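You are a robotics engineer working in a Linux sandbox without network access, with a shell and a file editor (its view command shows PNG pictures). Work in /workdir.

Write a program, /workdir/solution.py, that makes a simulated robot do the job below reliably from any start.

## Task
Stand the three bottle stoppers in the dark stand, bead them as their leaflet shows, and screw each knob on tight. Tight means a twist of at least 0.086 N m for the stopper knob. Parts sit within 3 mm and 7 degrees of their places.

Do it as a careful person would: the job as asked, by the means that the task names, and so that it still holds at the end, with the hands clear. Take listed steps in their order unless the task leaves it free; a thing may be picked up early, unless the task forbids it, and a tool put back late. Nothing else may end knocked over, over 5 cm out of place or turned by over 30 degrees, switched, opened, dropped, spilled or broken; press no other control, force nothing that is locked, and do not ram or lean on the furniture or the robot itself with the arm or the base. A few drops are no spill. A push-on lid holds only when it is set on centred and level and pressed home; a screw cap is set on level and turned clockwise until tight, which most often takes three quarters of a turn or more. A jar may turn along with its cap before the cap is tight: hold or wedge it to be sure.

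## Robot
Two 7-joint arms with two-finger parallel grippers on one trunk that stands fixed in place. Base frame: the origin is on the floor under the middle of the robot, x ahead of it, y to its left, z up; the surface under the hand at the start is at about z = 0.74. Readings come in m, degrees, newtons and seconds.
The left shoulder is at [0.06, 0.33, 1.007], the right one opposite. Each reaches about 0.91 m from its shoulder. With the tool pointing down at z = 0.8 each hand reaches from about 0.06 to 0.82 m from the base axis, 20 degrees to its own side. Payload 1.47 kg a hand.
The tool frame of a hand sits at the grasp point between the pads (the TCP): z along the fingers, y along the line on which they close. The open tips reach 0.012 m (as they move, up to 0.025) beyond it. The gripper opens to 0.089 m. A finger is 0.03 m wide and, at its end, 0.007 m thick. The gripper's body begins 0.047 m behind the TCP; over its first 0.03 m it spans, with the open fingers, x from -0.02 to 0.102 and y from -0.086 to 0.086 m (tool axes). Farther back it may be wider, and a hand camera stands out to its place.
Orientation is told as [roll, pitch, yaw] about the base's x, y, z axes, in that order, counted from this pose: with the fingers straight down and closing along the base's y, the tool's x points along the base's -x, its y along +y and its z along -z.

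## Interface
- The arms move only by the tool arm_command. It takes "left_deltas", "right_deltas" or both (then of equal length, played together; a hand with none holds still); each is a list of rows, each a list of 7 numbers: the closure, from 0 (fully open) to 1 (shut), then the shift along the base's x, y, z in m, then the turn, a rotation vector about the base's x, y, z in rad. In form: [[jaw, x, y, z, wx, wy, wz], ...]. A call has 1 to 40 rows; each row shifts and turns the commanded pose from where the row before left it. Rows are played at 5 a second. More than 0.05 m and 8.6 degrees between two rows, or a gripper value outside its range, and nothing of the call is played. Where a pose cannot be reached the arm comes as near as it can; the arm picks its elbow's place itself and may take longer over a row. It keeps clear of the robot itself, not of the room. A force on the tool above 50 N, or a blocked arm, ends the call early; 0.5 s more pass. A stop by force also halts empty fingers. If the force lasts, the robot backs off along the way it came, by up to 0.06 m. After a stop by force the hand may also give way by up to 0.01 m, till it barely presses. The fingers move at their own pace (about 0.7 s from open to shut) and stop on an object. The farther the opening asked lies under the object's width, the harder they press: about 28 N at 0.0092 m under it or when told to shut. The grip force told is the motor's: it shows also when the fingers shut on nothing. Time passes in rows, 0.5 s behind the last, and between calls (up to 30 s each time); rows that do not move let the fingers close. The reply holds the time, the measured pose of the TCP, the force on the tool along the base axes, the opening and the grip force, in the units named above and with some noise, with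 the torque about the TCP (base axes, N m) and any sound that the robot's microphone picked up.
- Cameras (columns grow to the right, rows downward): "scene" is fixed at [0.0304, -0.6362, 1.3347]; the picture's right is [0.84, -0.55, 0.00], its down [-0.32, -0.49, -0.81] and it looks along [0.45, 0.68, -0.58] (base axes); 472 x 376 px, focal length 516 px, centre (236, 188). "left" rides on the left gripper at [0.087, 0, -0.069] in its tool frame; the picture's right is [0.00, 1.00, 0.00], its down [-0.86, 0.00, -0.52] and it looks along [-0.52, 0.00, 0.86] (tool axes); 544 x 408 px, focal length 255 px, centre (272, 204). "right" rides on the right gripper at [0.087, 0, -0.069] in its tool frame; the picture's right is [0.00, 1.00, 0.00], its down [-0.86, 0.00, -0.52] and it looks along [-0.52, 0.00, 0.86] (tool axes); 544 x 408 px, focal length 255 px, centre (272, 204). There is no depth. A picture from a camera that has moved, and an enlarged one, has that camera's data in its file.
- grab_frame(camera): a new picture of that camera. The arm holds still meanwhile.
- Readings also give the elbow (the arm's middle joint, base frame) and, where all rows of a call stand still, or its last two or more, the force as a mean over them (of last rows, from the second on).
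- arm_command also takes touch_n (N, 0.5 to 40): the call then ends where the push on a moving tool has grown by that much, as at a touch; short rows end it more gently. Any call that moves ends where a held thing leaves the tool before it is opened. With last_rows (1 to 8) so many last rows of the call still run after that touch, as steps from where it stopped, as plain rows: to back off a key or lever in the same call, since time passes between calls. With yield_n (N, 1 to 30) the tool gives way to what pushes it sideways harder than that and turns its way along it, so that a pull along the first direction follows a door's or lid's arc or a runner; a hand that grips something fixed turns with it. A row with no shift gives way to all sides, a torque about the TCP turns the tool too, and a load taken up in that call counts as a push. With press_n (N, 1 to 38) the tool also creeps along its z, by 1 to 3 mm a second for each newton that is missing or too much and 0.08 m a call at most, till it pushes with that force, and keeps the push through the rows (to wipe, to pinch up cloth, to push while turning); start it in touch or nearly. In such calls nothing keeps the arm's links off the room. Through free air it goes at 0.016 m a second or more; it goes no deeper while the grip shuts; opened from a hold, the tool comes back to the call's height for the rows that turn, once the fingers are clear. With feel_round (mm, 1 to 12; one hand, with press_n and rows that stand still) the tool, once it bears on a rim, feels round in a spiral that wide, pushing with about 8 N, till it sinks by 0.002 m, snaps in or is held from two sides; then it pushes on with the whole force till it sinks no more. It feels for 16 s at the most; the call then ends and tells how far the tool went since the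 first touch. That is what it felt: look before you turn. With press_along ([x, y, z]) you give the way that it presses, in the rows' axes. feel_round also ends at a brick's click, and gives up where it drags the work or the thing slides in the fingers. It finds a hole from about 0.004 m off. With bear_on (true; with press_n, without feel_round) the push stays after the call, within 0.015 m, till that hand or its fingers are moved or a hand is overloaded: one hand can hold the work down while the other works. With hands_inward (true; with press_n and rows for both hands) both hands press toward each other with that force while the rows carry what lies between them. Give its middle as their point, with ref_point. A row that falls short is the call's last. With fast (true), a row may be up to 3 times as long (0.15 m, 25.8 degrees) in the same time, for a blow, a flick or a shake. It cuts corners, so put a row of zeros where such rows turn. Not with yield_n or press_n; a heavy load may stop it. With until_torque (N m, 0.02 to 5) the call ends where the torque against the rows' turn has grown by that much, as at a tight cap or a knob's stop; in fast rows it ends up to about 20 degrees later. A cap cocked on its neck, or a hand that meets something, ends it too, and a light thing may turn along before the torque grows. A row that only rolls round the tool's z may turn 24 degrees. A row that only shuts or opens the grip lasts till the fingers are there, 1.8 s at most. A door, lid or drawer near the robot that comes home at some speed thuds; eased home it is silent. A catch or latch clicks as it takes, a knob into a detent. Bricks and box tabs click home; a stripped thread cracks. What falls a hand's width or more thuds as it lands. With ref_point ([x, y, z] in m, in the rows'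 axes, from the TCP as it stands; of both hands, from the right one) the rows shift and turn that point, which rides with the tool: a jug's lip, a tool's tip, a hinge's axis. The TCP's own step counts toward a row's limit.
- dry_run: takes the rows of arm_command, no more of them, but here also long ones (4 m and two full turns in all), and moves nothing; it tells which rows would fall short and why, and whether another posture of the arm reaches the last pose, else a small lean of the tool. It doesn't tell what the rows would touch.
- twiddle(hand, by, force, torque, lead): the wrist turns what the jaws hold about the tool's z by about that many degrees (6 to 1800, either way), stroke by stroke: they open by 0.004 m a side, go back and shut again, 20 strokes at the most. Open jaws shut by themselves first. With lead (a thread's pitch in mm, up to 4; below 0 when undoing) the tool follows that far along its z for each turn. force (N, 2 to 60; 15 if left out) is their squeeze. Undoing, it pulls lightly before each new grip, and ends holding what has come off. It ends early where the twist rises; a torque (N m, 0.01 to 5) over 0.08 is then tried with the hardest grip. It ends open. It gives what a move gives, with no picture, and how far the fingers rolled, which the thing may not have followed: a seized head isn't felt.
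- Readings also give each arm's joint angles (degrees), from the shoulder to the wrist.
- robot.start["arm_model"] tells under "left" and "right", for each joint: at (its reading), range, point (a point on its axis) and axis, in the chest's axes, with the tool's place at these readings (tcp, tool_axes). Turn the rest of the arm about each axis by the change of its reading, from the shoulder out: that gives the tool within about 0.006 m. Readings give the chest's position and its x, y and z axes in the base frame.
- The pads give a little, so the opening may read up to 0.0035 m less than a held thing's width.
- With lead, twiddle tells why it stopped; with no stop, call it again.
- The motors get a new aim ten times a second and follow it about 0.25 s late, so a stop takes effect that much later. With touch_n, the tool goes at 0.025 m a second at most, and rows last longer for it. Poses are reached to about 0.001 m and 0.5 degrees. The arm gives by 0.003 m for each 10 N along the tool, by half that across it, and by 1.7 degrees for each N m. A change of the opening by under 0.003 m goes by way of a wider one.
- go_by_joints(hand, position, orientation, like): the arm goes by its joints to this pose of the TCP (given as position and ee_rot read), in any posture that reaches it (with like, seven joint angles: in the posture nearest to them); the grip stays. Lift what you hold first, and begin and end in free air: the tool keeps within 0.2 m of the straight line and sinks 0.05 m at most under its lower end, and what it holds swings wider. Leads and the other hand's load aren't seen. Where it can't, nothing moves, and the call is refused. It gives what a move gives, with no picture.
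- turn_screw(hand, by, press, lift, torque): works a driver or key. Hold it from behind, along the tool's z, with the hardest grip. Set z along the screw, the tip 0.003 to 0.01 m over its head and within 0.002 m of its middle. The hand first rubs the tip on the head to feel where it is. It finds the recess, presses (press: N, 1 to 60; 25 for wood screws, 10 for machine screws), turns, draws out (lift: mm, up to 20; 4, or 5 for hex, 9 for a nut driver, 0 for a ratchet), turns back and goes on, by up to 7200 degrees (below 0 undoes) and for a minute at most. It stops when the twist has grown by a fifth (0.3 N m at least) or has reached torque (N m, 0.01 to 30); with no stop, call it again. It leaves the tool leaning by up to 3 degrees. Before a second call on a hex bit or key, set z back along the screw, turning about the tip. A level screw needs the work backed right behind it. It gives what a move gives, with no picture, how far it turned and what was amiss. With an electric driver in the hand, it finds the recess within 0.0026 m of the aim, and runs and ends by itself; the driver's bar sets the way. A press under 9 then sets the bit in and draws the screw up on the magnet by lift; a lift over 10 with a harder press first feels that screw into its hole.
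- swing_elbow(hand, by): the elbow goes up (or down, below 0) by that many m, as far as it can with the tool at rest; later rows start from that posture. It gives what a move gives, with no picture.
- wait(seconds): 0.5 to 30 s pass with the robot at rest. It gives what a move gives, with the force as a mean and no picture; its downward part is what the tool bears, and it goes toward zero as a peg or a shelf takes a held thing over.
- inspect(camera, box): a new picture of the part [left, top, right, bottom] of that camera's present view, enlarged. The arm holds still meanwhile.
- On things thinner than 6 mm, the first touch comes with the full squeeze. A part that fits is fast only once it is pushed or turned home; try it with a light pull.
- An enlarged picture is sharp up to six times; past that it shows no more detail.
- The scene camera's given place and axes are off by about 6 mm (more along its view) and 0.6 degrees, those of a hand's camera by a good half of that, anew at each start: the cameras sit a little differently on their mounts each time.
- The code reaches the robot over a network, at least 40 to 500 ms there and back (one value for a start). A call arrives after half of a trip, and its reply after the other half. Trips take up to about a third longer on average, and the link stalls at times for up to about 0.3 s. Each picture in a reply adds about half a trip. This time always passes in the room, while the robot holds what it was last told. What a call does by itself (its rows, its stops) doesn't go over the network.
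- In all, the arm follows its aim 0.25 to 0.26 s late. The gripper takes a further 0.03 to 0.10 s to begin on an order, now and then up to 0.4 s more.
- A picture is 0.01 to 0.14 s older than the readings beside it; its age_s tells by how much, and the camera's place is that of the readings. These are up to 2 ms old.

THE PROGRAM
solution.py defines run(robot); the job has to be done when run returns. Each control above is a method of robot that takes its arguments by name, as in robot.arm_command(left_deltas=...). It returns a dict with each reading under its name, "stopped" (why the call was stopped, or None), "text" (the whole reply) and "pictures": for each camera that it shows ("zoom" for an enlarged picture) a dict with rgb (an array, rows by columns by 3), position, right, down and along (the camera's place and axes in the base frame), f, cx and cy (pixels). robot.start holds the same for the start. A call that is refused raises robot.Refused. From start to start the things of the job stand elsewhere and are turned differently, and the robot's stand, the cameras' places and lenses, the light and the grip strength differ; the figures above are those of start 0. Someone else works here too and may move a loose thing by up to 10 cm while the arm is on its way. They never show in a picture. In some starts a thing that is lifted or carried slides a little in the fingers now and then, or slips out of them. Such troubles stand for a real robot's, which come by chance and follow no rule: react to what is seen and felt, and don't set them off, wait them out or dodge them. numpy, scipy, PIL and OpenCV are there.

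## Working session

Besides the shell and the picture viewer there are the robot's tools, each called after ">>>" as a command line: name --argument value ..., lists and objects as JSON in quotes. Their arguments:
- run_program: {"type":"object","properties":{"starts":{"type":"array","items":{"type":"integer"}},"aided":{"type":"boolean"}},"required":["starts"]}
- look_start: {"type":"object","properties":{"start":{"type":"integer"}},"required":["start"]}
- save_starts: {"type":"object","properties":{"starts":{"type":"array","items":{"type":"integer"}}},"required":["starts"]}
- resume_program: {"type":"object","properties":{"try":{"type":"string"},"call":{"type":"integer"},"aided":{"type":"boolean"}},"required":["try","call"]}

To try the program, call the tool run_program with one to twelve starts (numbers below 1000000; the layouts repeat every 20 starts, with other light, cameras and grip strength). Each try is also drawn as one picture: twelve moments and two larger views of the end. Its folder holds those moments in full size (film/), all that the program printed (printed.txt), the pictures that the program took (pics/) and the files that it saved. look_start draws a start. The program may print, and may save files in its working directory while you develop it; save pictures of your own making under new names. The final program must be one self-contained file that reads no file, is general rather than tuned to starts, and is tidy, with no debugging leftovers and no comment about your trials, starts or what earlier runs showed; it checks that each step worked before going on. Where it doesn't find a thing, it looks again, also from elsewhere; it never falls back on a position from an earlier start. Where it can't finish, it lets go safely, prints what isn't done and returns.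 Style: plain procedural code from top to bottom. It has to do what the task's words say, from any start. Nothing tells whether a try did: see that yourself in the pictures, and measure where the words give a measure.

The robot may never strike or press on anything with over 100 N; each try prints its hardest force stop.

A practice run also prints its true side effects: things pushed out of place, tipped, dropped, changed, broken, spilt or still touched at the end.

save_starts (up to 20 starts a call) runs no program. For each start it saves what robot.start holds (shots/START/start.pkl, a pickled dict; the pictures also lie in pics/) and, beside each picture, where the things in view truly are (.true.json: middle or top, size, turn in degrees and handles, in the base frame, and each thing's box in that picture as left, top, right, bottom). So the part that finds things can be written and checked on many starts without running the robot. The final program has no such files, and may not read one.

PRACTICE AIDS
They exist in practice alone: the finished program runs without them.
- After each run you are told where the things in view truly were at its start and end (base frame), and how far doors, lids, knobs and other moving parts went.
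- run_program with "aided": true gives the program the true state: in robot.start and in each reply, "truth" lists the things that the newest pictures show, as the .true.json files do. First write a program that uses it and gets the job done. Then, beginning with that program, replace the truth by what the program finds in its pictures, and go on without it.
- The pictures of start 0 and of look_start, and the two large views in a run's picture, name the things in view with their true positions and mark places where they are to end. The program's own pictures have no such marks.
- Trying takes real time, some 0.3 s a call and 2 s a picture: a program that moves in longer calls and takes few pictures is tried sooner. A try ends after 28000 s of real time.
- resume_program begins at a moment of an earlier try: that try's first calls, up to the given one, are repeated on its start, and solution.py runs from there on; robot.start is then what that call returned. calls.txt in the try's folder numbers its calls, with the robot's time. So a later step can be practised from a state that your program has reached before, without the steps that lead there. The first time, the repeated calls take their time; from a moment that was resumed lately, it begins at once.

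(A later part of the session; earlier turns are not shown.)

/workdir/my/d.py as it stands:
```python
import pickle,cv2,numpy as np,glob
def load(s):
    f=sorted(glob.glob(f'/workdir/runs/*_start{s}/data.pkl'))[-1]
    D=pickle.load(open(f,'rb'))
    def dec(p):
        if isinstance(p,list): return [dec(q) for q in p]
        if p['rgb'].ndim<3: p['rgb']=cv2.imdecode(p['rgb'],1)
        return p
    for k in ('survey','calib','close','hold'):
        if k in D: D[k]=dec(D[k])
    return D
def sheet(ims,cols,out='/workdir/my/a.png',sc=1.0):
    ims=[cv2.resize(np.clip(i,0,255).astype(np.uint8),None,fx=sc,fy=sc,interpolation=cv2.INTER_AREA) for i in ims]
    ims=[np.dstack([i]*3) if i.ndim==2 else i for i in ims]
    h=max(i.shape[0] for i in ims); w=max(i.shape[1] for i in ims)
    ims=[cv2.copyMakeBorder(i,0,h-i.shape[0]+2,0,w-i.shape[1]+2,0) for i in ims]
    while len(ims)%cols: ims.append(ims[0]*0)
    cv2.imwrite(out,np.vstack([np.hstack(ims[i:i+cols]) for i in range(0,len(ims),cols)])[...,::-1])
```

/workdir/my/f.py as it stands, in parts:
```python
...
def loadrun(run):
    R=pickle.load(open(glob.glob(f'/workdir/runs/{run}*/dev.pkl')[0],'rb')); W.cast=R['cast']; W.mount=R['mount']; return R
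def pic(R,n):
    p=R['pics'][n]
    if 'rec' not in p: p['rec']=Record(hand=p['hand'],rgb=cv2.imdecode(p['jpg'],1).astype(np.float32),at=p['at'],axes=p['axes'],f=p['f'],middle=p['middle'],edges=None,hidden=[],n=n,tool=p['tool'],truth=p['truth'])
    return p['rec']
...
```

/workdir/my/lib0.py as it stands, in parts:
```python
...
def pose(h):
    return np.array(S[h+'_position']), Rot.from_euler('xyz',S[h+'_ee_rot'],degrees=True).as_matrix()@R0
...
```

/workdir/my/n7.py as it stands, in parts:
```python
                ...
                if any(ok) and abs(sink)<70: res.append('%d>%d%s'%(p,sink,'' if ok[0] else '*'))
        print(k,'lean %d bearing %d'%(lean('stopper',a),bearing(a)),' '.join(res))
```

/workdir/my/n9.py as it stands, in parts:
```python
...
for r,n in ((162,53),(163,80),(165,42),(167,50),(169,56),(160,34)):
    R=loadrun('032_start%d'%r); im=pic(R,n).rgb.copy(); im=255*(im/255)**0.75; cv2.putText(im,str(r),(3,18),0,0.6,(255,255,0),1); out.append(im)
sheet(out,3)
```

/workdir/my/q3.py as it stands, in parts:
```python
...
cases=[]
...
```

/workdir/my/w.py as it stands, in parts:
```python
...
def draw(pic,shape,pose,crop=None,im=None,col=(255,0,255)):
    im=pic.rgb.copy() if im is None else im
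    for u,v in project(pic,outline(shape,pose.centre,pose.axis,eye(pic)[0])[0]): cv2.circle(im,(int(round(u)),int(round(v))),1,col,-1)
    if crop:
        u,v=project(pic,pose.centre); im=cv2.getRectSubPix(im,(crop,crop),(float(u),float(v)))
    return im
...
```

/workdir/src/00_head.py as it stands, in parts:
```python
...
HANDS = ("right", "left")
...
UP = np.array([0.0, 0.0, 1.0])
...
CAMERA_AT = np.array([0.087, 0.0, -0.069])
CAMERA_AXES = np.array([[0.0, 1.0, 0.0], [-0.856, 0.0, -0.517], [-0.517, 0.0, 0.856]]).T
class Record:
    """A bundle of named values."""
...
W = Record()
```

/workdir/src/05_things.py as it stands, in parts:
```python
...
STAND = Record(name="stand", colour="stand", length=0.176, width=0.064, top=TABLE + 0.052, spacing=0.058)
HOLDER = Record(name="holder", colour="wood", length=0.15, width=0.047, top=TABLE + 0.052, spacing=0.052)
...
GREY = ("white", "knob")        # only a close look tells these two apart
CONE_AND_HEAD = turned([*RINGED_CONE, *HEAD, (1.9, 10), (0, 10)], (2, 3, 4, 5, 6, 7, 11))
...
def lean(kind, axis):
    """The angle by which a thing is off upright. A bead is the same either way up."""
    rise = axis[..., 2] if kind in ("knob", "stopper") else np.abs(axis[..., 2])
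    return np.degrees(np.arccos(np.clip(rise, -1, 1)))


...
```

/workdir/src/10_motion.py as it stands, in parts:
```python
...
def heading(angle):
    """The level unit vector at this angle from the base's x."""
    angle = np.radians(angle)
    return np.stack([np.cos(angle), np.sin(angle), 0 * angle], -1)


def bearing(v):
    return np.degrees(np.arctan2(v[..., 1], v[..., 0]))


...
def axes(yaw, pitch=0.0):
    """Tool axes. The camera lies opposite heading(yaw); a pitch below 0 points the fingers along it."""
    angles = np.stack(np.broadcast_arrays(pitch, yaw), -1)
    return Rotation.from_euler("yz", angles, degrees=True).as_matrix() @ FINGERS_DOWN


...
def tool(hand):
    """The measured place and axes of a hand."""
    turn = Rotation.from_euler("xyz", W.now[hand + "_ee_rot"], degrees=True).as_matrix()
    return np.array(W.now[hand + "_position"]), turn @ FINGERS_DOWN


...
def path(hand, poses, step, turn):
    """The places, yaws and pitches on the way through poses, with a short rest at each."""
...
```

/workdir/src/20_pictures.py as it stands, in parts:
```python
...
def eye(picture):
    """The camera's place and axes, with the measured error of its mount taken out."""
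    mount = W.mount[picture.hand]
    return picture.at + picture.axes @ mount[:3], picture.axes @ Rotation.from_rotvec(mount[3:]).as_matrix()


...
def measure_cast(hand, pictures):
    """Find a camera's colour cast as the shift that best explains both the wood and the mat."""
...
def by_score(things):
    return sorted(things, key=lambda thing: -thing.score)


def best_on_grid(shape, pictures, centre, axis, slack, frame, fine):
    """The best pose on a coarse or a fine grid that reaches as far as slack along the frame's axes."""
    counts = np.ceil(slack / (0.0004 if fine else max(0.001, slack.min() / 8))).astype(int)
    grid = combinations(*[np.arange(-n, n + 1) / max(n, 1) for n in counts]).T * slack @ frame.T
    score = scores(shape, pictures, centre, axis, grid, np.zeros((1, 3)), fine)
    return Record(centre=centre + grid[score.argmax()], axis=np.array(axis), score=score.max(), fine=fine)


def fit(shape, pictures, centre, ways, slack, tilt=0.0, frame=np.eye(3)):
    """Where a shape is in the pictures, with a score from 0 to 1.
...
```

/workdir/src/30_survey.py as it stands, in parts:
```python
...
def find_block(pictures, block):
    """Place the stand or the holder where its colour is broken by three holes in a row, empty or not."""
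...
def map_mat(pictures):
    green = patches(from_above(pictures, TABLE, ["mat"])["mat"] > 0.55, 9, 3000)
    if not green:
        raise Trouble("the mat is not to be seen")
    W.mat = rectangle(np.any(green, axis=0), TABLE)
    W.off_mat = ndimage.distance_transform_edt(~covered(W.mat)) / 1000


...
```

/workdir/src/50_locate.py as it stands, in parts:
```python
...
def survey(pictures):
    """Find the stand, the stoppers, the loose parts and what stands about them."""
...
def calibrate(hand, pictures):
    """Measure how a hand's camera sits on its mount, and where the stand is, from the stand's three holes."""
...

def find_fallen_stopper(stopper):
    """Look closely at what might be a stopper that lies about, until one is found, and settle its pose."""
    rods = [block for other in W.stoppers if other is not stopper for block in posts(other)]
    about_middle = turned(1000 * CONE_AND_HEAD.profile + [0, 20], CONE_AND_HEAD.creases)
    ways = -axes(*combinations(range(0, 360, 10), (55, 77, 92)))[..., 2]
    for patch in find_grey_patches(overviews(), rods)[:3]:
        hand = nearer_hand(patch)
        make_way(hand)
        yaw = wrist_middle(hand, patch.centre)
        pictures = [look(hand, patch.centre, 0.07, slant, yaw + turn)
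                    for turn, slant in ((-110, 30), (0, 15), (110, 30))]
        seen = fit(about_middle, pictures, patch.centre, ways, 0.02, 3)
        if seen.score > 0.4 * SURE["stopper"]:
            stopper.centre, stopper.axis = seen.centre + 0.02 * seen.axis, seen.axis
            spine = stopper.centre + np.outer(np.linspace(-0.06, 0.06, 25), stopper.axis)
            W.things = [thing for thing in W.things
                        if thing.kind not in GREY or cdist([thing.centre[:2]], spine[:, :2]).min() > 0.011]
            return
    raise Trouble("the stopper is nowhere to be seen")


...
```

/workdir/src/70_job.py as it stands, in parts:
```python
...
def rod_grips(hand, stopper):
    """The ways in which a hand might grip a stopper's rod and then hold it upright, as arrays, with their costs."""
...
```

View /workdir/my/a.png

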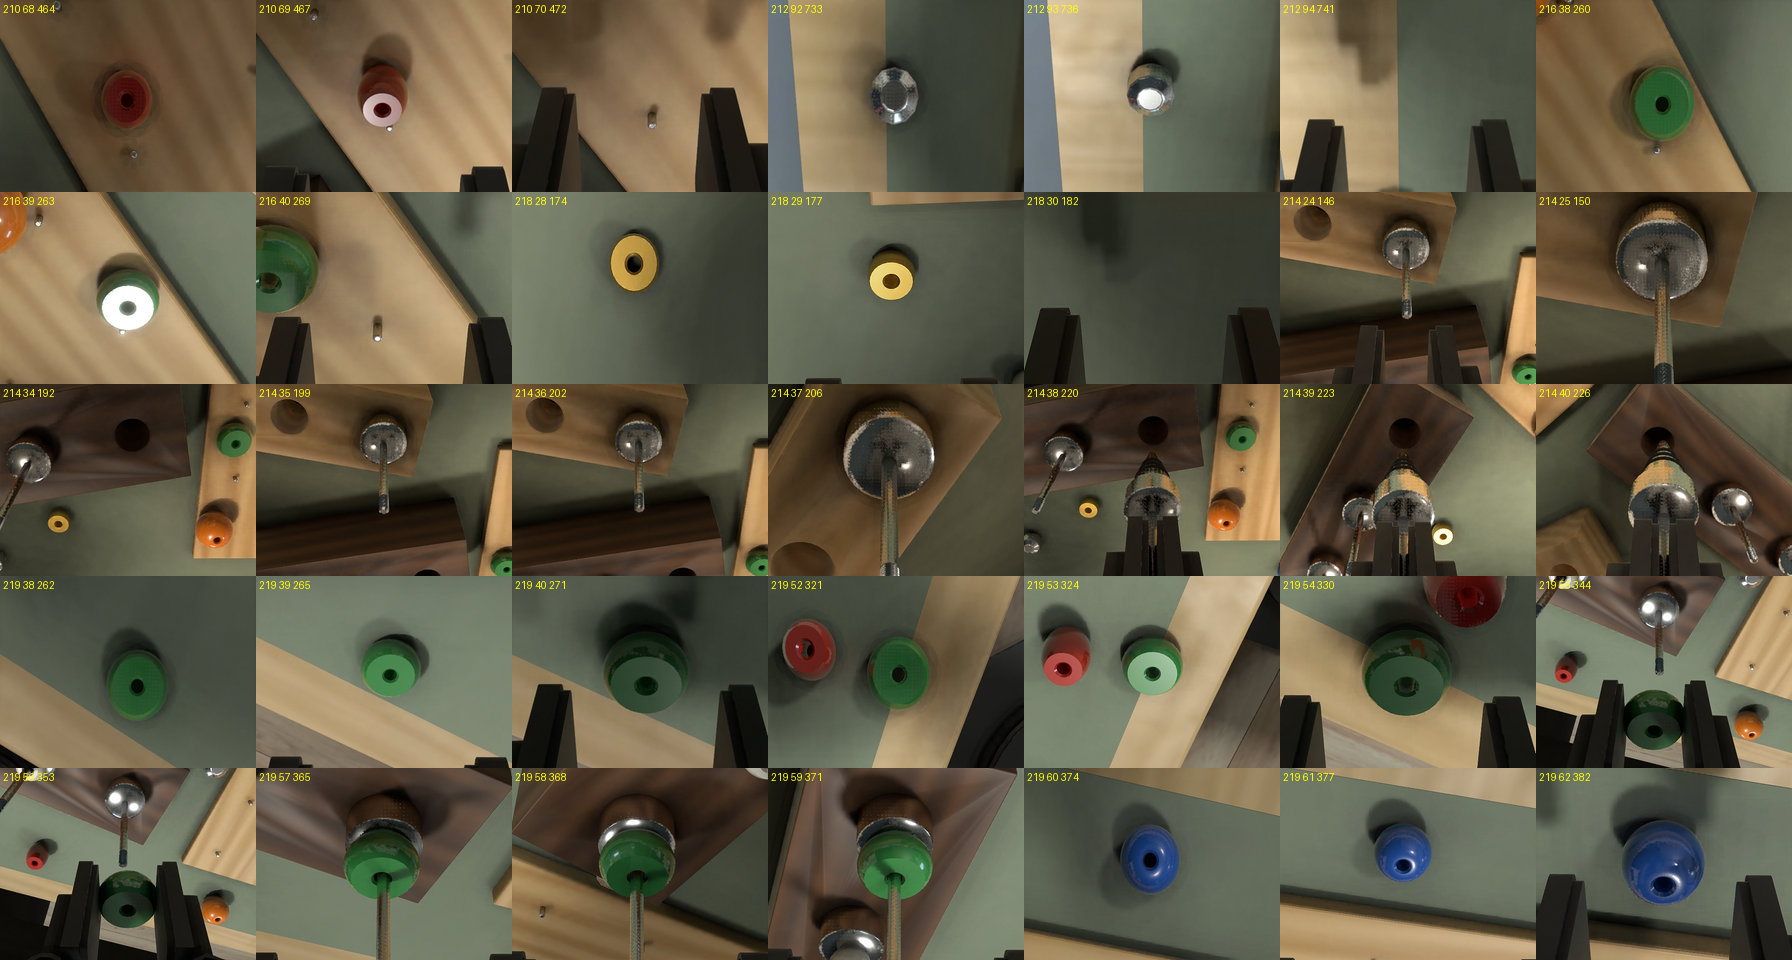

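```bash
cd /workdir; python - <<'E'
import json,numpy as np, solution as s
from PIL import Image
np.set_printoptions(precision=1,suppress=True)
o=Image.new('RGB',(4*450,338))
for k,n in enumerate((150,206,220,223,226)):
    j=json.load(open(f'runs/036_start214/pics/{n}_zoom.json')); A=np.array([j['right'],j['down'],j['along']]).T
    fr=A@s.CAMERA_AXES.T; tcp=np.array(j['position'])-fr@s.CAMERA_AT; yaw=s.bearing(fr[:,1])-90
    print(n,tcp*1000,'yaw %.0f pitch %.1f'%(yaw,-np.degrees(np.arctan2(fr[:,2]@s.heading(yaw),-fr[2,2]))))
    if k: o.paste(Image.open(f'runs/036_start214/pics/{n}_zoom.png').resize((450,338)),(450*(k-1),0))
o.save('my/a.png')
E
sed -n 148,160p runs/036_start214/calls.txt | tr '\n' ';'; sed -n 204,240p runs/036_start214/calls.txt | tr '\n' ';'; cat my/f.py my/w.py
```

```text
150 [510.4  51.4 907.8] yaw -180 pitch 0.0
206 [511.4  50.6 907.7] yaw -250 pitch 0.1
220 [399.1  20.4 928.5] yaw -180 pitch 0.1
223 [397.1  25.8 937.7] yaw -230 pitch 5.2
226 [403.9  26.  948.4] yaw 50 pitch 11.2
148 255.9 s arm_command;149 256.3 s inspect;150 259.1 s arm_command;151 259.5 s inspect;152 261.8 s arm_command;153 262.2 s inspect;154 264.9 s arm_command;155 265.3 s inspect;156 268.4 s arm_command;157 269.7 s go_by_joints;158 278.7 s dry_run;159 282.2 s arm_command;160 282.6 s inspect;204 349.7 s arm_command;205 350.1 s inspect;206 354.5 s arm_command;207 354.9 s dry_run;208 357.4 s arm_command;209 358.6 s arm_command;210 359.0 s inspect;211 360.6 s arm_command;212 361.9 s arm_command;213 363.2 s arm_command;214 364.5 s arm_command;215 366.8 s arm_command;216 368.1 s arm_command;217 369.4 s arm_command;218 371.1 s arm_command;219 373.0 s arm_command;220 373.6 s dry_run;221 377.5 s arm_command;222 377.9 s inspect;223 379.6 s arm_command;224 380.9 s arm_command;225 382.2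 s arm_command;226 383.5 s arm_command;227 388.8 s arm_command;228 390.9 s arm_command;229 392.2 s arm_command;230 394.6 s arm_command;231 395.1 s dry_run;232 396.6 s arm_command;233 397.0 s inspect;234 398.5 s dry_run;235 401.4 s arm_command;236 401.8 s inspect;237 402.4 s dry_run;238 404.3 s arm_command;239 404.7 s inspect;240 410.5 s arm_command;# f.py run out-size fit numbers or who-names : draw fits
from w import *
import pickle
def loadrun(run):
    R=pickle.load(open(glob.glob(f'/workdir/runs/{run}*/dev.pkl')[0],'rb')); W.cast=R['cast']; W.mount=R['mount']; return R
def pic(R,n):
    p=R['pics'][n]
    if 'rec' not in p: p['rec']=Record(hand=p['hand'],rgb=cv2.imdecode(p['jpg'],1).astype(np.float32),at=p['at'],axes=p['axes'],f=p['f'],middle=p['middle'],edges=None,hidden=[],n=n,tool=p['tool'],truth=p['truth'])
    return p['rec']
if __name__=='__main__':
    R=loadrun(sys.argv[1]); size=int(sys.argv[2]); ims={}
    for i,f in enumerate(R['fits']):
        if str(i) in sys.argv[3:] or f['who'] in sys.argv[3:]:
            W.mount=f['mount']
            for n in f['pics']:
                p=pic(R,n); im=ims.setdefault(n,[p.rgb.copy(),project(p,f['centre'])])[0]
                draw(p,Record(**f['shape']),Record(centre=f['centre'],axis=f['axis']),im=im)
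    out=[]
    for n,(im,uv) in ims.items():
        im=cv2.resize(im,(size*4//3,size),interpolation=cv2.INTER_AREA); cv2.putText(im,'p%d'%n,(3,14),0,0.5,(255,255,0),1); out.append(im)
    sheet(out,max(1,1650//(size*4//3)))
import glob,sys,time
exec(''.join(open(f).read() for f in sorted(glob.glob('/workdir/src/*.py'))))
from d import load,sheet
np.set_printoptions(precision=2,suppress=True,linewidth=200)
def P(p):
    if isinstance(p,list): return [P(q) for q in p]
    return Record(hand=p['hand'],rgb=p['rgb'].astype(np.float32),at=np.array(p['position']),axes=np.array([p['right'],p['down'],p['along']]).T,f=p['f'],middle=np.array([p['cx'],p['cy']])-0.5,edges=None,hidden=[],thing=p.get('thing'),tool=p['tool'])
def get(s):
    D=load(s); W.mount={h:np.zeros(6) for h in HANDS}; W.cast={}
    R=Record(truth=D['truth'],**{k:P(D[k]) for k in ('survey','calib','close','hold') if k in D})
    for h in HANDS: measure_cast(h,[p for p in R.survey if p.hand==h])
    return R
def draw(pic,shape,pose,crop=None,im=None,col=(255,0,255)):
    im=pic.rgb.copy() if im is None else im
    for u,v in project(pic,outline(shape,pose.centre,pose.axis,eye(pic)[0])[0]): cv2.circle(im,(int(round(u)),int(round(v))),1,col,-1)
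    if crop:
        u,v=project(pic,pose.centre); im=cv2.getRectSubPix(im,(crop,crop),(float(u),float(v)))
    return im
def getc(s):
    D=get(s); m=np.load(f'/workdir/my/mount{s}.npy'); D.mount={h:m[i,:6] for i,h in enumerate(HANDS)}; D.cast=dict(W.cast); W.mount=D.mount; return D
def kind(t): return 'knob' if 'knob' in t['name'] else 'stopper' if 'bottle' in t['name'] else t['name'].split()[0]

def mosaic(ps,z):
    a=sum(sample(p.rgb,project(p,map_places(z))) for p in ps); n=sum(sample(p.rgb*0+1,project(p,map_places(z))) for p in ps); return a/np.maximum(n,0.5)
```

View /workdir/my/a.png

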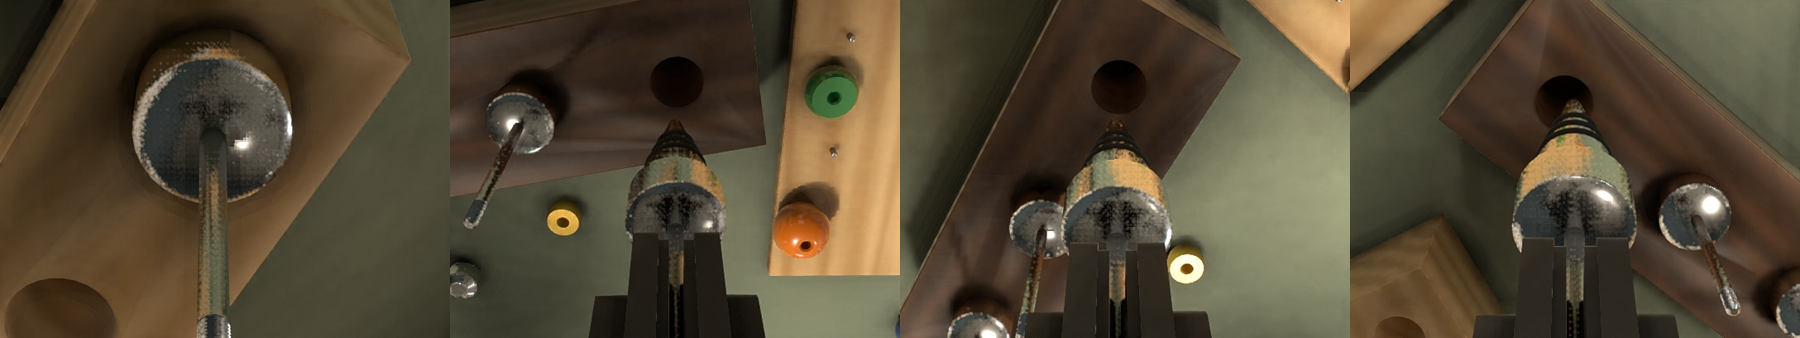

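```bash
cd /workdir/my; cat > g.py <<'E'
from w import *
import w as _w, json, os, pickle
W.shoulder={'left':np.array([0.06,0.33,1.007]),'right':np.array([0.06,-0.33,1.007])}
def pics(run):
    out=[]
    for p in sorted(glob.glob(f'/workdir/runs/{run}/pics/*_zoom.png'),key=lambda p:int(os.path.basename(p).split('_')[0])):
        j=json.load(open(p[:-3]+'json')); A=np.array([j['right'],j['down'],j['along']]).T; fr=A@CAMERA_AXES.T
        out.append(Record(hand=None,file=p,at=np.array(j['position']),axes=A,f=j['f'],middle=np.array([j['cx'],j['cy']])-0.5,edges=None,hidden=[],tool=(np.array(j['position'])-fr@CAMERA_AT,fr)))
    return out
def ld(p,hand):
    p.hand=hand; p.rgb=cv2.imread(p.file)[...,::-1].astype(np.float32); return p
def setup(run):
    ps=pics(run); c=f'cal_{run}.pkl'
    if os.path.exists(c): W.mount,W.cast=pickle.load(open(c,'rb')); return ps
    for i in range(16): ld(ps[i],HANDS[i//4%2])
    W.mount={h:np.zeros(6) for h in HANDS}; W.cast={}; W.stand=Record(**vars(STAND),yaw=90)
    for h in HANDS: measure_cast(h,[p for p in ps[:8] if p.hand==h])
    map_mat(ps[:8]); find_block(ps[:8],W.stand); it=iter(ps[8:16]); _w.look=lambda *a: next(it); _w.park=lambda h: None
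    for h in HANDS: calibrate(h,ps[:8])
    pickle.dump((W.mount,W.cast),open(c,'wb')); return ps
E
cat > n12.py <<'E'
from g import *
ps=setup('036_start214'); print({h:m*1000 for h,m in W.mount.items()}); out=[]
for i in (38,39,40):
    picture=ld(ps[i],'right'); place,frame=picture.tool; yaw=bearing(frame[:,1])-90
    pivot, slack = place + frame @ (0.015*UP), np.array([0.002, 0.001, 0.021])
    found = [best_on_grid(CONE_AND_HEAD, [picture], pivot + 0.05 * swung[:, 2], -swung[:, 2], slack, swung, 0) for swung in axes(yaw, np.arange(-45, 46, 1.5))]
    print(i,'coarse',[('%.3f'%p.score,((p.centre-place)@frame*1000).round()) for p in by_score(found)[:5]])
    found = [fit(CONE_AND_HEAD, [picture], pose.centre, [pose.axis], [0.001, 0.001, 0.002], [0, 2, 0], axes(yaw)) for pose in by_score(found)[:5]]
    nom=fit(CONE_AND_HEAD,[picture],place+frame@(0.046*UP),[-frame[:,2]],[0.001, 0.001, 0.002], [0, 2, 0], axes(yaw))
    for p in found+[nom]: print('  %.3f'%p.score,(p.centre-place)@frame*1000,np.degrees(np.arcsin(p.axis@frame[:,0])).round(1))
    im=draw(picture,CONE_AND_HEAD,by_score(found)[0]); out.append(draw(picture,CONE_AND_HEAD,nom,im=im,col=(0,255,0)))
sheet(out,3)
E
python n12.py; ls -la ../runs/0*/dev.pkl | awk '{print $9}' | cut -d/ -f3 | tr '\n' ' '
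```

```text
{'right': array([ 0.18, -2.27, -5.09,  2.15, -4.14, -3.8 ]), 'left': array([-0.89,  3.6 , -2.24, -1.99,  5.14,  1.14])}
38 coarse [('0.049', array([ 3., -0., 54.])), ('0.049', array([ 4., -0., 53.])), ('0.046', array([ 5., -0., 51.])), ('0.042', array([ 5., -0., 51.])), ('0.039', array([ 3., -0., 54.]))]
  0.078 [ 5.08 -0.11 50.38] -3.1
  0.084 [ 5.74 -0.1  49.18] -2.8
  0.090 [ 6.29 -0.1  48.18] -3.2
  0.089 [ 6.08 -0.1  48.57] -3.3
  0.089 [ 4.72 -0.13 51.38] -6.9
  0.017 [ 0.5   0.06 46.69] 1.1
39 coarse [('0.042', array([ 4.,  0., 53.])), ('0.040', array([ 3.,  0., 55.])), ('0.036', array([ 4.,  0., 52.])), ('0.033', array([ 5.,  0., 50.])), ('0.030', array([ 5.,  0., 50.]))]
  0.069 [ 4.92 -0.   51.03] -1.8
  0.068 [ 4.67 -0.01 51.46] -1.9
  0.070 [ 5.45 -0.02 50.12] -1.7
  0.070 [ 5.41 -0.03 50.19] -1.7
  0.069 [ 4.94 -0.   51.01] -1.9
  0.036 [ 3.06 -0.02 48.39] -3.2
40 coarse [('0.058', array([ 4., -0., 54.])), ('0.053', array([ 3., -0., 55.])), ('0.053', array([ 4., -0., 51.])), ('0.053', array([ 5., -0., 50.])), ('0.051', array([ 5., -0., 50.]))]
  0.079 [ 4.3  -0.08 52.43] -1.7
  0.079 [ 4.05 -0.07 52.85] -1.8
  0.100 [ 7.6  -0.22 45.86] -1.8
  0.097 [ 7.42 -0.24 46.19] -1.9
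  0.087 [ 6.89 -0.28 47.13] -2.0
  -0.000 [-0.9  -1.06 47.45] -2.3
019_start0 020_start108 020_start117 022_start120 022_start137 023_start140 024_start142 024_start143 024_start146 024_start148 024_start152 024_start156 024_start157 025_start143 025_start146 025_start157 025_start160 027_start164 027_start165 027_start167 027_start169 027_start170 027_start174 027_start177 027_start178 028_start180 028_start181 028_start183 028_start184 028_start185 028_start186 028_start191 028_start193 028_start195 028_start199 029_start191 029_start195 031_start181 031_start182 031_start183 031_start187 031_start189 031_start195 032_start160 032_start162 032_start165 032_start167 032_start169 033_start163 
```

View /workdir/my/a.png

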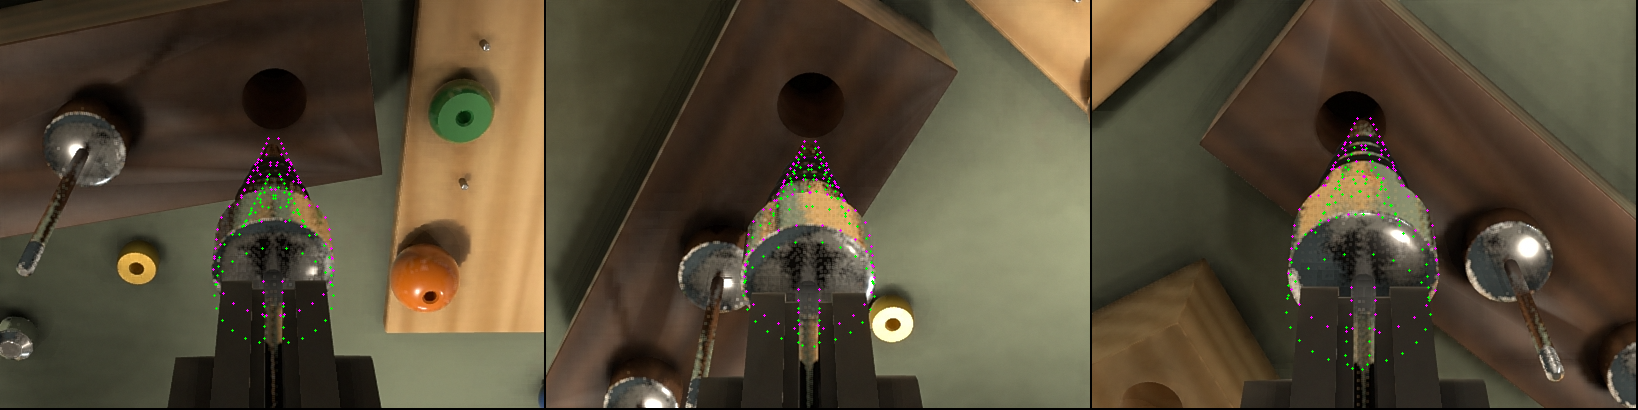

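```bash
cd /workdir/my; sed -i "s/'right'/'left'/" n12.py; python n12.py
```

```text
{'right': array([ 0.18, -2.27, -5.09,  2.15, -4.14, -3.8 ]), 'left': array([-0.89,  3.6 , -2.24, -1.99,  5.14,  1.14])}
38 coarse [('0.047', array([ 0., -0., 45.])), ('0.043', array([-0., -0., 47.])), ('0.040', array([-1., -0., 48.])), ('0.040', array([ 1., -0., 44.])), ('0.038', array([-3., -0., 63.]))]
  0.093 [-0.19  0.19 46.39] -3.1
  0.097 [ 0.8   0.22 44.51] -1.5
  0.095 [ 0.38  0.2  45.24] -1.7
  0.094 [-0.    0.18 46.07] -3.1
  0.044 [-0.51  0.18 58.73] 8.4
  0.098 [ 1.18  0.18 43.79] -1.3
39 coarse [('0.039', array([-1.,  0., 47.])), ('0.037', array([-2.,  0., 49.])), ('0.037', array([ 0.,  0., 46.])), ('0.036', array([ 1.,  0., 44.])), ('0.033', array([-0.,  0., 47.]))]
  0.071 [-0.87  0.28 47.4 ] -2.0
  0.067 [-1.73  0.32 49.14] -1.9
  0.071 [-0.83  0.27 47.34] -1.9
  0.069 [-0.14  0.23 46.16] -1.8
  0.069 [-1.23  0.26 48.24] -1.9
  0.072 [-1.09  0.29 47.75] -2.0
40 coarse [('0.058', array([-1., -0., 47.])), ('0.058', array([ 1., -0., 44.])), ('0.057', array([ 0., -0., 46.])), ('0.055', array([-2., -0., 60.])), ('0.053', array([-4., -0., 63.]))]
  0.106 [ 1.1   0.07 44.  ] -1.4
  0.108 [ 1.29  0.06 43.7 ] -1.4
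  0.107 [ 1.26  0.06 43.73] -1.4
  0.052 [-0.63 -0.36 58.67] 7.3
  0.070 [-1.55 -0.01 61.17] 11.3
  0.109 [ 1.42  0.05 43.46] -1.3
```

View /workdir/my/a.png

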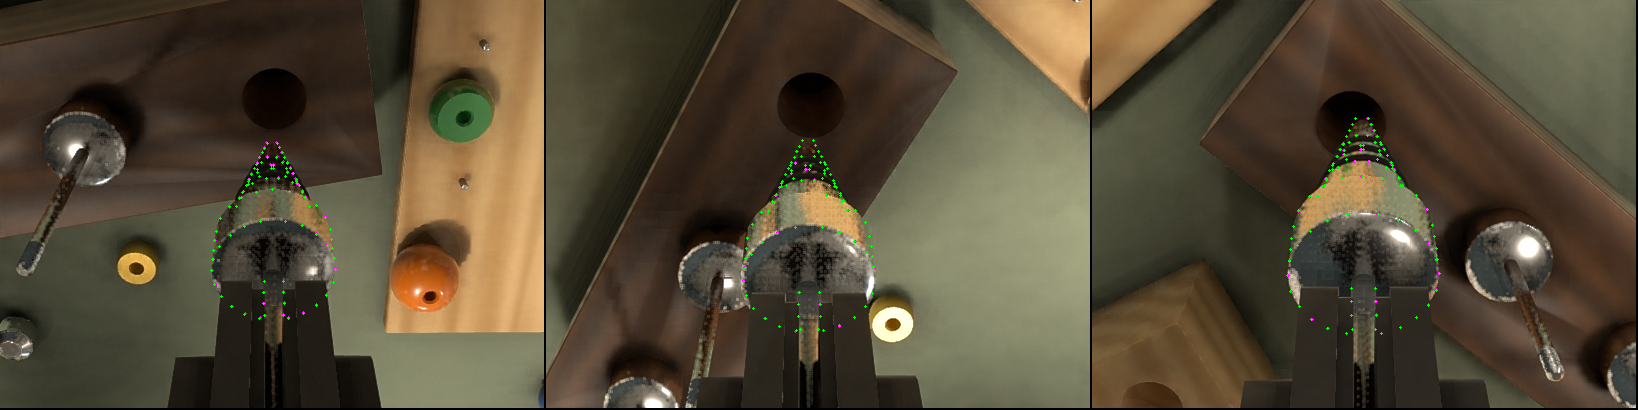

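```bash
cd /workdir/my; cat > n13.py <<'E'
from f import *
for r in ('028_start180','028_start181','028_start183','028_start184','028_start185','028_start186','028_start191','028_start193','028_start195','028_start199','032_start160','032_start162'):
    R=loadrun(r); D=[];H=[]
    for p in R['pics']:
        place,frame=p['tool']; d=(p['at']-place)@frame*1000; D.append(d)
        if any(w in p['who'] for w in ('hole','sink','find_tip')): H.append(d)
    D=np.array(D); m=np.median(D,0); H=np.array(H)
    print(r,m,'max dev',np.abs(D-m).max(0),'held: max',np.abs(H-m).max(0),'sd',H.std(0))
E
python n13.py
```

```text
028_start180 [ 86.23   0.36 -69.32] max dev [2.2  1.96 0.92] held: max [2.01 1.63 0.72] sd [1.11 0.61 0.39]
028_start181 [ 86.19  -0.07 -68.75] max dev [2.19 2.02 1.89] held: max [2.14 1.59 0.97] sd [0.69 0.56 0.39]
028_start183 [ 87.02   0.22 -69.2 ] max dev [1.71 1.63 0.8 ] held: max [1.32 1.34 0.8 ] sd [0.47 0.6  0.39]
028_start184 [ 86.47   1.13 -69.44] max dev [2.64 2.66 1.04] held: max [1.89 2.47 0.79] sd [0.77 1.13 0.26]
028_start185 [ 86.64   0.47 -68.8 ] max dev [3.01 2.01 1.64] held: max [1.77 1.31 0.96] sd [0.69 0.75 0.4 ]
028_start186 [ 86.69   0.24 -69.07] max dev [1.71 2.1  0.73] held: max [1.36 1.11 0.48] sd [0.76 0.59 0.31]
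028_start191 [ 86.31   0.45 -69.25] max dev [1.64 1.93 1.  ] held: max [0.93 1.43 0.75] sd [0.45 0.64 0.37]
028_start193 [ 87.61   0.58 -69.22] max dev [2.51 2.21 2.14] held: max [2.3  1.58 1.88] sd [1.11 0.67 0.79]
028_start195 [ 86.91   0.47 -69.05] max dev [1.75 1.93 0.95] held: max [1.58 1.88 0.95] sd [0.59 0.77 0.38]
028_start199 [ 86.3    0.43 -68.85] max dev [2.37 2.24 1.53] held: max [1.48 1.8  0.95] sd [0.63 0.68 0.47]
032_start160 [ 86.17  -0.22 -69.  ] max dev [1.65 1.38 1.35] held: max [0.7  0.61 0.76] sd [0.16 0.01 0.43]
032_start162 [ 87.14  -0.45 -69.14] max dev [1.91 2.18 0.95] held: max [0.81 2.14 0.01] sd [0. 0. 0.]
```

>>> save_starts --starts '[214]'

```text
shots/214: start.pkl, pics/000_scene.true.json, pics/000_right.true.json, pics/000_left.true.json
```

```bash
cd /workdir/my; cat > n13.py <<'E'
from f import *
for r in ('028_start180','028_start184','028_start193'):
    R=loadrun(r)
    for h in HANDS:
        ps=[p for p in R['pics'] if p['hand']==h]
        A=np.concatenate([np.c_[p['tool'][1],np.eye(3)] for p in ps]); b=np.concatenate([(p['at']-p['tool'][0])*1000 for p in ps])
        x=np.linalg.lstsq(A,b,rcond=None)[0]; res=(b-A@x).reshape(-1,3); print(r,h,x,'res sd',res.std(0),'max',np.abs(res).max(0))
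R=loadrun('028_start184')
for i,p in enumerate(R['pics'][14:50]):
    place,frame=p['tool']; print(i+14,p['hand'][0],p['who'][:24],(p['at']-place-frame@CAMERA_AT)*1000, np.degrees(Rotation.from_matrix(p['axes']@(frame@CAMERA_AXES).T).as_rotvec()), 'yaw %d'%(bearing(frame[:,1])-90))
import pickle
for n in (0,4,214):
    S=pickle.load(open(f'../shots/{n}/start.pkl','rb')); W.now=S
    for h in HANDS: print(n,h,(np.array(S['pictures'][h]['position'])-tool(h)[0])@tool(h)[1]*1000)
E
python n13.py
```

```text
028_start180 right [ 86.71   0.02 -68.83  -0.32  -0.42  -0.08] res sd [0.25 0.26 0.21] max [0.68 0.65 0.55]
028_start180 left [ 86.65   0.   -69.19  -1.37  -0.53   0.32] res sd [0.28 0.26 0.19] max [1.14 0.9  0.46]
028_start184 right [ 86.7    0.06 -69.36   0.03  -0.61  -0.62] res sd [0.23 0.25 0.22] max [0.49 0.8  0.51]
028_start184 left [ 86.71   0.01 -68.66  -0.93  -1.41   0.88] res sd [0.21 0.28 0.23] max [0.57 1.11 0.72]
028_start193 right [ 87.96   0.04 -68.31   0.01  -0.51  -0.37] res sd [0.22 0.24 0.25] max [0.6  0.67 0.87]
028_start193 left [ 86.65  -0.01 -69.49  -0.7   -1.28   0.06] res sd [0.24 0.23 0.29] max [0.92 0.67 0.9 ]
14 l look/calibrate [-1.11 -1.28  0.7 ] [-0.11 -0.02 -0.11] yaw -178
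15 l look/calibrate [-0.77 -1.38  0.31] [-0.08 -0.03 -0.13] yaw -92
16 l look/find_stopper [-1.4  -0.88  0.5 ] [-0.15 -0.1  -0.03] yaw -180
17 l grip/draw_stopper [-1.48 -1.53  0.45] [-0.14 -0.01 -0.04] yaw -179
18 l sink_stopper/stand_stopp [-0.8  -1.39  0.5 ] [-0.14 -0.09 -0.12] yaw -179
19 l look/find_stopper [-1.5  -1.36  0.6 ] [-0.02 -0.1  -0.01] yaw -179
20 l look/find_stopper [-1.4  -1.44  0.9 ] [-0.15 -0.1  -0.04] yaw -179
21 l grip/draw_stopper [-1.08 -1.23  0.35] [-0.13  0.01 -0.11] yaw -180
22 l sink_stopper/stand_stopp [-1.5  -1.85  0.4 ] [-0.05 -0.1  -0.11] yaw -180
23 l look/find_stopper [-1.4  -1.45  0.6 ] [-0.03 -0.08 -0.09] yaw -180
24 l look/find_stopper [-1.7  -1.58  0.3 ] [-0.12 -0.09 -0.  ] yaw -180
25 l grip/draw_stopper [-1.08 -1.2   0.55] [-0.04  0.01 -0.03] yaw -180
26 l sink_stopper/stand_stopp [-1.12 -1.8   0.55] [-0.09 -0.05 -0.12] yaw -180
27 l look/find_stopper [-1.22 -1.3   0.35] [-0.07 -0.04 -0.11] yaw -180
28 l look/examine [-1.22 -0.93  0.45] [-0.15 -0.01 -0.01] yaw -180
29 l look/examine [-1.34 -1.68  0.8 ] [-0.17 -0.13 -0.12] yaw -180
30 l grip/fetch [-1.32 -1.45  0.35] [-0.05 -0.04 -0.01] yaw -180
31 l find_tip/thread_bead [-0.92 -1.48  0.45] [-0.16 -0.04 -0.11] yaw -180
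32 l look/on_rod [-1.65 -1.5   0.62] [-0.07 -0.1  -0.07] yaw -179
33 l look/examine [-1.24 -1.32  0.6 ] [-0.17 -0.   -0.04] yaw -179
34 l look/examine [-1.66 -1.55  1.16] [-0.09 -0.11 -0.02] yaw -179
35 l grip/fetch [-0.84 -1.05  0.7 ] [-0.07  0.01 -0.03] yaw -179
36 l find_tip/thread_bead [-1.16 -1.35  0.36] [-0.08 -0.1  -0.06] yaw -179
37 l look/on_rod [-1.05 -1.36  1.02] [-0.1  -0.1  -0.09] yaw -179
38 l look/examine [-1.52 -1.62  0.45] [-0.09  0.01 -0.01] yaw -179
39 l look/examine [-1.18 -2.09  1.1 ] [-0.14 -0.16 -0.15] yaw -149
40 l grip/fetch [-0.67 -1.19  0.2 ] [-0.06 -0.08 -0.1 ] yaw 40
41 l find_tip/thread_bead [-0.87 -1.09  0.6 ] [-0.07 -0.08 -0.08] yaw 40
42 l look/on_rod [-0.43 -1.04  0.75] [-0.14 -0.09 -0.07] yaw 40
43 l look/examine [-1.24 -1.81  0.45] [-0.17 -0.05  0.08] yaw 40
44 l look/examine [-0.56 -1.68  0.65] [-0.09  0.02 -0.  ] yaw 40
45 l grip/fetch [-0.7  -1.19  0.4 ] [-0.11 -0.04 -0.03] yaw 49
46 l find_tip/thread_bead [-0.51 -1.17  0.65] [-0.13 -0.1  -0.11] yaw 40
47 l look/on_rod [-0.5  -1.01  0.42] [-0.12  0.01 -0.08] yaw 40
48 r look/examine [-0.5  -0.78 -0.5 ] [-0.07 -0.08 -0.11] yaw -179
49 r look/examine [ 0.11 -0.92 -0.45] [-0.08 -0.05 -0.13] yaw -104
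0 right [ 86.5   0.1 -68.9]
0 left [ 85.48  -0.25 -69.25]
4 right [ 86.3  -0.2 -68.8]
4 left [ 85.8  -1.2 -69.5]
214 right [ 87.06  -0.32 -68.7 ]
214 left [ 88.7    0.05 -69.8 ]
```

```bash
cd /workdir/my; cat > n13.py <<'E'
from f import *
rows=[];B=[]
for r in sorted(glob.glob('../runs/02[478]*/dev.pkl')):
    R=loadrun(r.split('/')[2])
    for h in HANDS:
        ps=[p for p in R['pics'] if p['hand']==h]
        A=np.concatenate([np.c_[p['tool'][1],np.eye(3)] for p in ps]); b=np.concatenate([(p['at']-p['tool'][0])*1000 for p in ps])
        x=np.linalg.lstsq(A,b,rcond=None)[0]
        w=np.array([np.degrees(Rotation.from_matrix(p['axes']@(p['tool'][1]@CAMERA_AXES).T).as_rotvec()) for p in ps])
        B.append(np.r_[x,w.mean(0),w.std(0)])
        for f in R['fits']:
            p=R['pics'][f['pics'][0]]
            if p['hand']==h and f['who']=='refit_held_part' and f['score']>0.25:
                place,frame=p['tool']; t=min((np.array(t['centre']) for t in p['truth'] or [dict(centre=[0,0,0])]),key=lambda c:np.linalg.norm(c-f['centre']))
                rows.append((x[3:]@frame[:,1],(f['centre']-place)@frame[:,1]*1000,(t-place)@frame[:,1]*1000 if np.linalg.norm(t-f['centre'])<0.005 else np.nan))
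B=np.array(B); print(len(B),'mean',B.mean(0),'\nsd',B.std(0),'\nmax',np.abs(B-B.mean(0)).max(0))
r=np.array(rows); print(len(r),'seen vs offset',np.polyfit(r[:,0],r[:,1],1),'sd before',r[:,1].std(),'after',(r[:,1]-r[:,0]).std(),np.abs(r[:,1]).max(),np.abs(r[:,1]-r[:,0]).max())
r=r[np.isfinite(r[:,2])]; print(len(r),'truth vs offset',np.polyfit(r[:,0],r[:,2],1),r[:,2].std(),(r[:,2]-r[:,0]).std())
E
python n13.py
```

```text
50 mean [ 86.7    0.01 -69.13  -0.05  -0.24  -0.02  -0.    -0.     0.01   0.04   0.04   0.04] 
sd [0.19 0.05 0.25 0.84 0.81 0.43 0.05 0.05 0.05 0.01 0.01 0.01] 
max [1.25 0.18 0.82 1.66 2.11 0.89 0.1  0.11 0.1  0.01 0.02 0.07]Traceback (most recent call last):
  File "/workdir/my/n13.py", line 17, in <module>
    r=np.array(rows); print(len(r),'seen vs offset',np.polyfit(r[:,0],r[:,1],1),'sd before',r[:,1].std(),'after',(r[:,1]-r[:,0]).std(),np.abs(r[:,1]).max(),np.abs(r[:,1]-r[:,0]).max())
                                                               ~^^^^^
IndexError: too many indices for array: array is 1-dimensional, but 2 were indexed
```

```bash
cd /workdir/my; grep -h "fit#" ../runs/028_start184/log.txt | awk '{print $3}' | sort | uniq -c; grep -h "fit#" ../runs/028_start184/log.txt | sed -n 14,22p | cut -c1-140
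```

```text
      6 find_knob
      9 find_stopper
     14 find_tip
     17 grip
     11 on_rod
     17 refit_held
     20 rest_pose
      3 sink_stopper
 269.9   fit#42 refit_held whole p26 0.12 moved [-1.  -1.4 -0.7] lean 3 err [-1.7 -1.4 -1.2]
 289.1   fit#43 find_stopper stopper p27 0.19 moved [-1.6 -0.4  0. ] lean 0 err [-0.5 -0.7  0. ]
 296.9   fit#45 rest_pose gold p29 0.77 moved [-0.  0. -0.] lean 0 err [-2.  -1.1 -1.2]
 307.0   fit#46 grip gold p30 0.69 moved [0.4 0.3 0. ] lean 0 err [-1.5 -0.7  0. ]
 326.2   fit#47 refit_held gold p31 0.65 moved [ 0.7 -1.1  0. ] lean 0 err [-0.6 -1.2 -0.2]
 326.2   fit#48 find_tip stopper p31 0.17 moved [-0.6 -0.1  0. ] lean 0 err [-1.7 -1.6  0. ]
 346.6   fit#49 on_rod gold p32 0.54 moved [-0.2  0.2  0. ] lean 0 err [-0.9 -1.4  0. ]
 355.2   fit#51 rest_pose white p34 0.69 moved [ 0.  0. -0.] lean 0 err [-1.5 -1.6 -0.9]
 355.2   fit#53 rest_pose knob p34 0.36 moved [ 0.1 -0.   0.1] lean 174 err [-0.8 -2.4 -1.9]
```

```bash
cd /workdir/my; sed -i "s/=='refit_held_part'/.startswith('refit_held')/" n13.py; python n13.py
```

```text
50 mean [ 86.7    0.01 -69.13  -0.05  -0.24  -0.02  -0.    -0.     0.01   0.04   0.04   0.04] 
sd [0.19 0.05 0.25 0.84 0.81 0.43 0.05 0.05 0.05 0.01 0.01 0.01] 
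max [1.25 0.18 0.82 1.66 2.11 0.89 0.1  0.11 0.1  0.01 0.02 0.07]
382 seen vs offset [ 0.91 -0.07] sd before 0.8794316899459499 after 0.34967309465911794 2.39515678185182 1.3151944960826232
308 truth vs offset [-0.01  0.  ] 0.32494830373301004 0.8959815768416148
```

```bash
cd /workdir/my; grep -h -E '!!|INJECT' ../runs/032_start16[02579]/log.txt | cut -c1-130; cat > n14.py <<'E'
from f import *
W.shoulder={'left':np.array([0.06,0.33,1.007]),'right':np.array([0.06,-0.33,1.007])}
W.arm={h:Record(held=None) for h in HANDS}; W.failures=1; out=[]; cases=[]
for r in (160,162,165,167,169):
    R=loadrun('032_start%d'%r); last=None
    for f in R['fits']:
        if f['who']!='find_fallen_stopper' or f['score']<0.064: continue
        if last is not None and np.linalg.norm(last-f['centre'])<0.01: continue
        number=1 if last is None else 2; last=f['centre']
        ov=[i for i in range(f['pics'][0]) if R['pics'][i]['at'][2]>1.12][-16:-8]
        W.stand, W.holder = Record(**vars(STAND), yaw=90), Record(**vars(HOLDER), yaw=90)
        W.stoppers=[Record(kind="stopper", number=n, axis=UP, beads=[], placed=n<number, capped=False) for n in range(3)]
        survey([pic(R,i) for i in ov]); s=W.stoppers[number]; s.centre,s.axis=f['centre']+0.02*f['axis'],f['axis']
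        spine = s.centre + np.outer(np.linspace(-0.06, 0.06, 25), s.axis)
        W.things = [t for t in W.things if t.kind not in GREY or cdist([t.centre[:2]], spine[:, :2]).min() > 0.011]
        print(r,number,'%.2f'%f['score'],s.centre*1000,'lean %d bearing %d'%(lean('stopper',s.axis),bearing(s.axis)),[rod_grips(h,s).cost.min().round(1) for h in HANDS])
        cases.append(dict(r=r,number=number,things=[vars(t) for t in W.things],stand=vars(W.stand),holder=vars(W.holder),ground=W.ground,mat=vars(W.mat)))
        p=pic(R,f['pics'][1]); im=draw(p,Record(**f['shape']),Record(centre=f['centre'],axis=f['axis'])); cv2.putText(im,f'{r} {number}',(3,20),0,0.7,(255,255,0),2); out.append(cv2.resize(im,(400,300)))
pickle.dump(cases,open('cases.pkl','wb')); sheet(out,4)
E
python n14.py
```

```text
 127.8 INJECT slide 0.024 swing -26
 188.1 !!  standing stopper 2 INJECT drop ['sink_stopper']
 358.9 !!  standing stopper 2 the stopper is nowhere to be seen ['seek_stopper', 'find_fallen_stopper']
 543.8 !!  standing stopper 2 the stopper is nowhere to be seen ['seek_stopper', 'find_fallen_stopper']
 729.5 !!  standing stopper 2 the stopper is nowhere to be seen ['seek_stopper', 'find_fallen_stopper']
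 921.7 !!  standing stopper 2 the stopper is nowhere to be seen ['seek_stopper', 'find_fallen_stopper']
 138.6 INJECT slide 0.014 swing 9
 152.2 !!  standing stopper 1 it slipped out of the fingers ['draw_stopper', 'grip', 'grip', 'shift', 'play', 'play']
 289.9 !!  standing stopper 2 INJECT drop ['sink_stopper']
 438.4 !!  standing stopper 2 no clear pose is in reach ['draw_stopper', 'go_to_best', 'go_to_best']
 590.5 !!  standing stopper 2 no clear pose is in reach ['draw_stopper', 'go_to_best', 'go_to_best']
 742.0 !!  standing stopper 2 no clear pose is in reach ['draw_stopper', 'go_to_best', 'go_to_best']
 894.1 !!  standing stopper 2 no clear pose is in reach ['draw_stopper', 'go_to_best', 'go_to_best']
 157.8 INJECT slide 0.020 swing -1
 237.2 !!  standing stopper 2 INJECT drop ['sink_stopper']
 401.2 !!  standing stopper 2 no clear pose is in reach ['draw_stopper', 'go_to_best', 'go_to_best']
 570.7 !!  standing stopper 2 no clear pose is in reach ['draw_stopper', 'go_to_best', 'go_to_best']
 737.4 !!  standing stopper 2 no clear pose is in reach ['draw_stopper', 'go_to_best', 'go_to_best']
 953.2 !!  standing stopper 2 the stopper is nowhere to be seen ['seek_stopper', 'find_fallen_stopper']
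 142.9 INJECT slide 0.014 swing -29
 157.1 !!  standing stopper 1 no clear pose is in reach ['sink_stopper', 'sink_stopper', 'over_hole', 'go_to_best', 'go_to_best']
 265.1 !!  standing stopper 2 INJECT drop ['sink_stopper']
 427.3 !!  standing stopper 2 no clear pose is in reach ['draw_stopper', 'go_to_best', 'go_to_best']
 577.2 !!  standing stopper 2 no clear pose is in reach ['draw_stopper', 'go_to_best', 'go_to_best']
 729.6 !!  standing stopper 2 no clear pose is in reach ['draw_stopper', 'go_to_best', 'go_to_best']
 884.0 !!  standing stopper 2 no clear pose is in reach ['draw_stopper', 'go_to_best', 'go_to_best']
 140.9 INJECT slide 0.021 swing -27
 162.6 !!  standing stopper 1 no clear pose is in reach ['sink_stopper', 'sink_stopper', 'over_hole', 'go_to_best', 'go_to_best']
 271.3 !!  standing stopper 2 INJECT drop ['sink_stopper']
 495.5 !!  standing stopper 2 no clear pose is in reach ['draw_stopper', 'go_to_best', 'go_to_best']
 650.4 !!  standing stopper 2 no clear pose is in reach ['draw_stopper', 'go_to_best', 'go_to_best']
 827.4 !!  standing stopper 2 no clear pose is in reach ['draw_stopper', 'go_to_best', 'go_to_best']
1049.3 !!  standing stopper 2 no clear pose is in reach ['draw_stopper', 'go_to_best', 'go_to_best']
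162 1 0.21 [557.41  61.45 776.2 ] lean 54 bearing -171 [np.float64(inf), np.float64(inf)]
165 1 0.13 [ 531.85 -107.22  754.76] lean 78 bearing -50 [np.float64(inf), np.float64(inf)]
167 1 0.16 [527.39  21.64 755.59] lean 77 bearing -45 [np.float64(inf), np.float64(inf)]
169 1 0.19 [540.75  30.57 755.53] lean 77 bearing -105 [np.float64(inf), np.float64(inf)]
```

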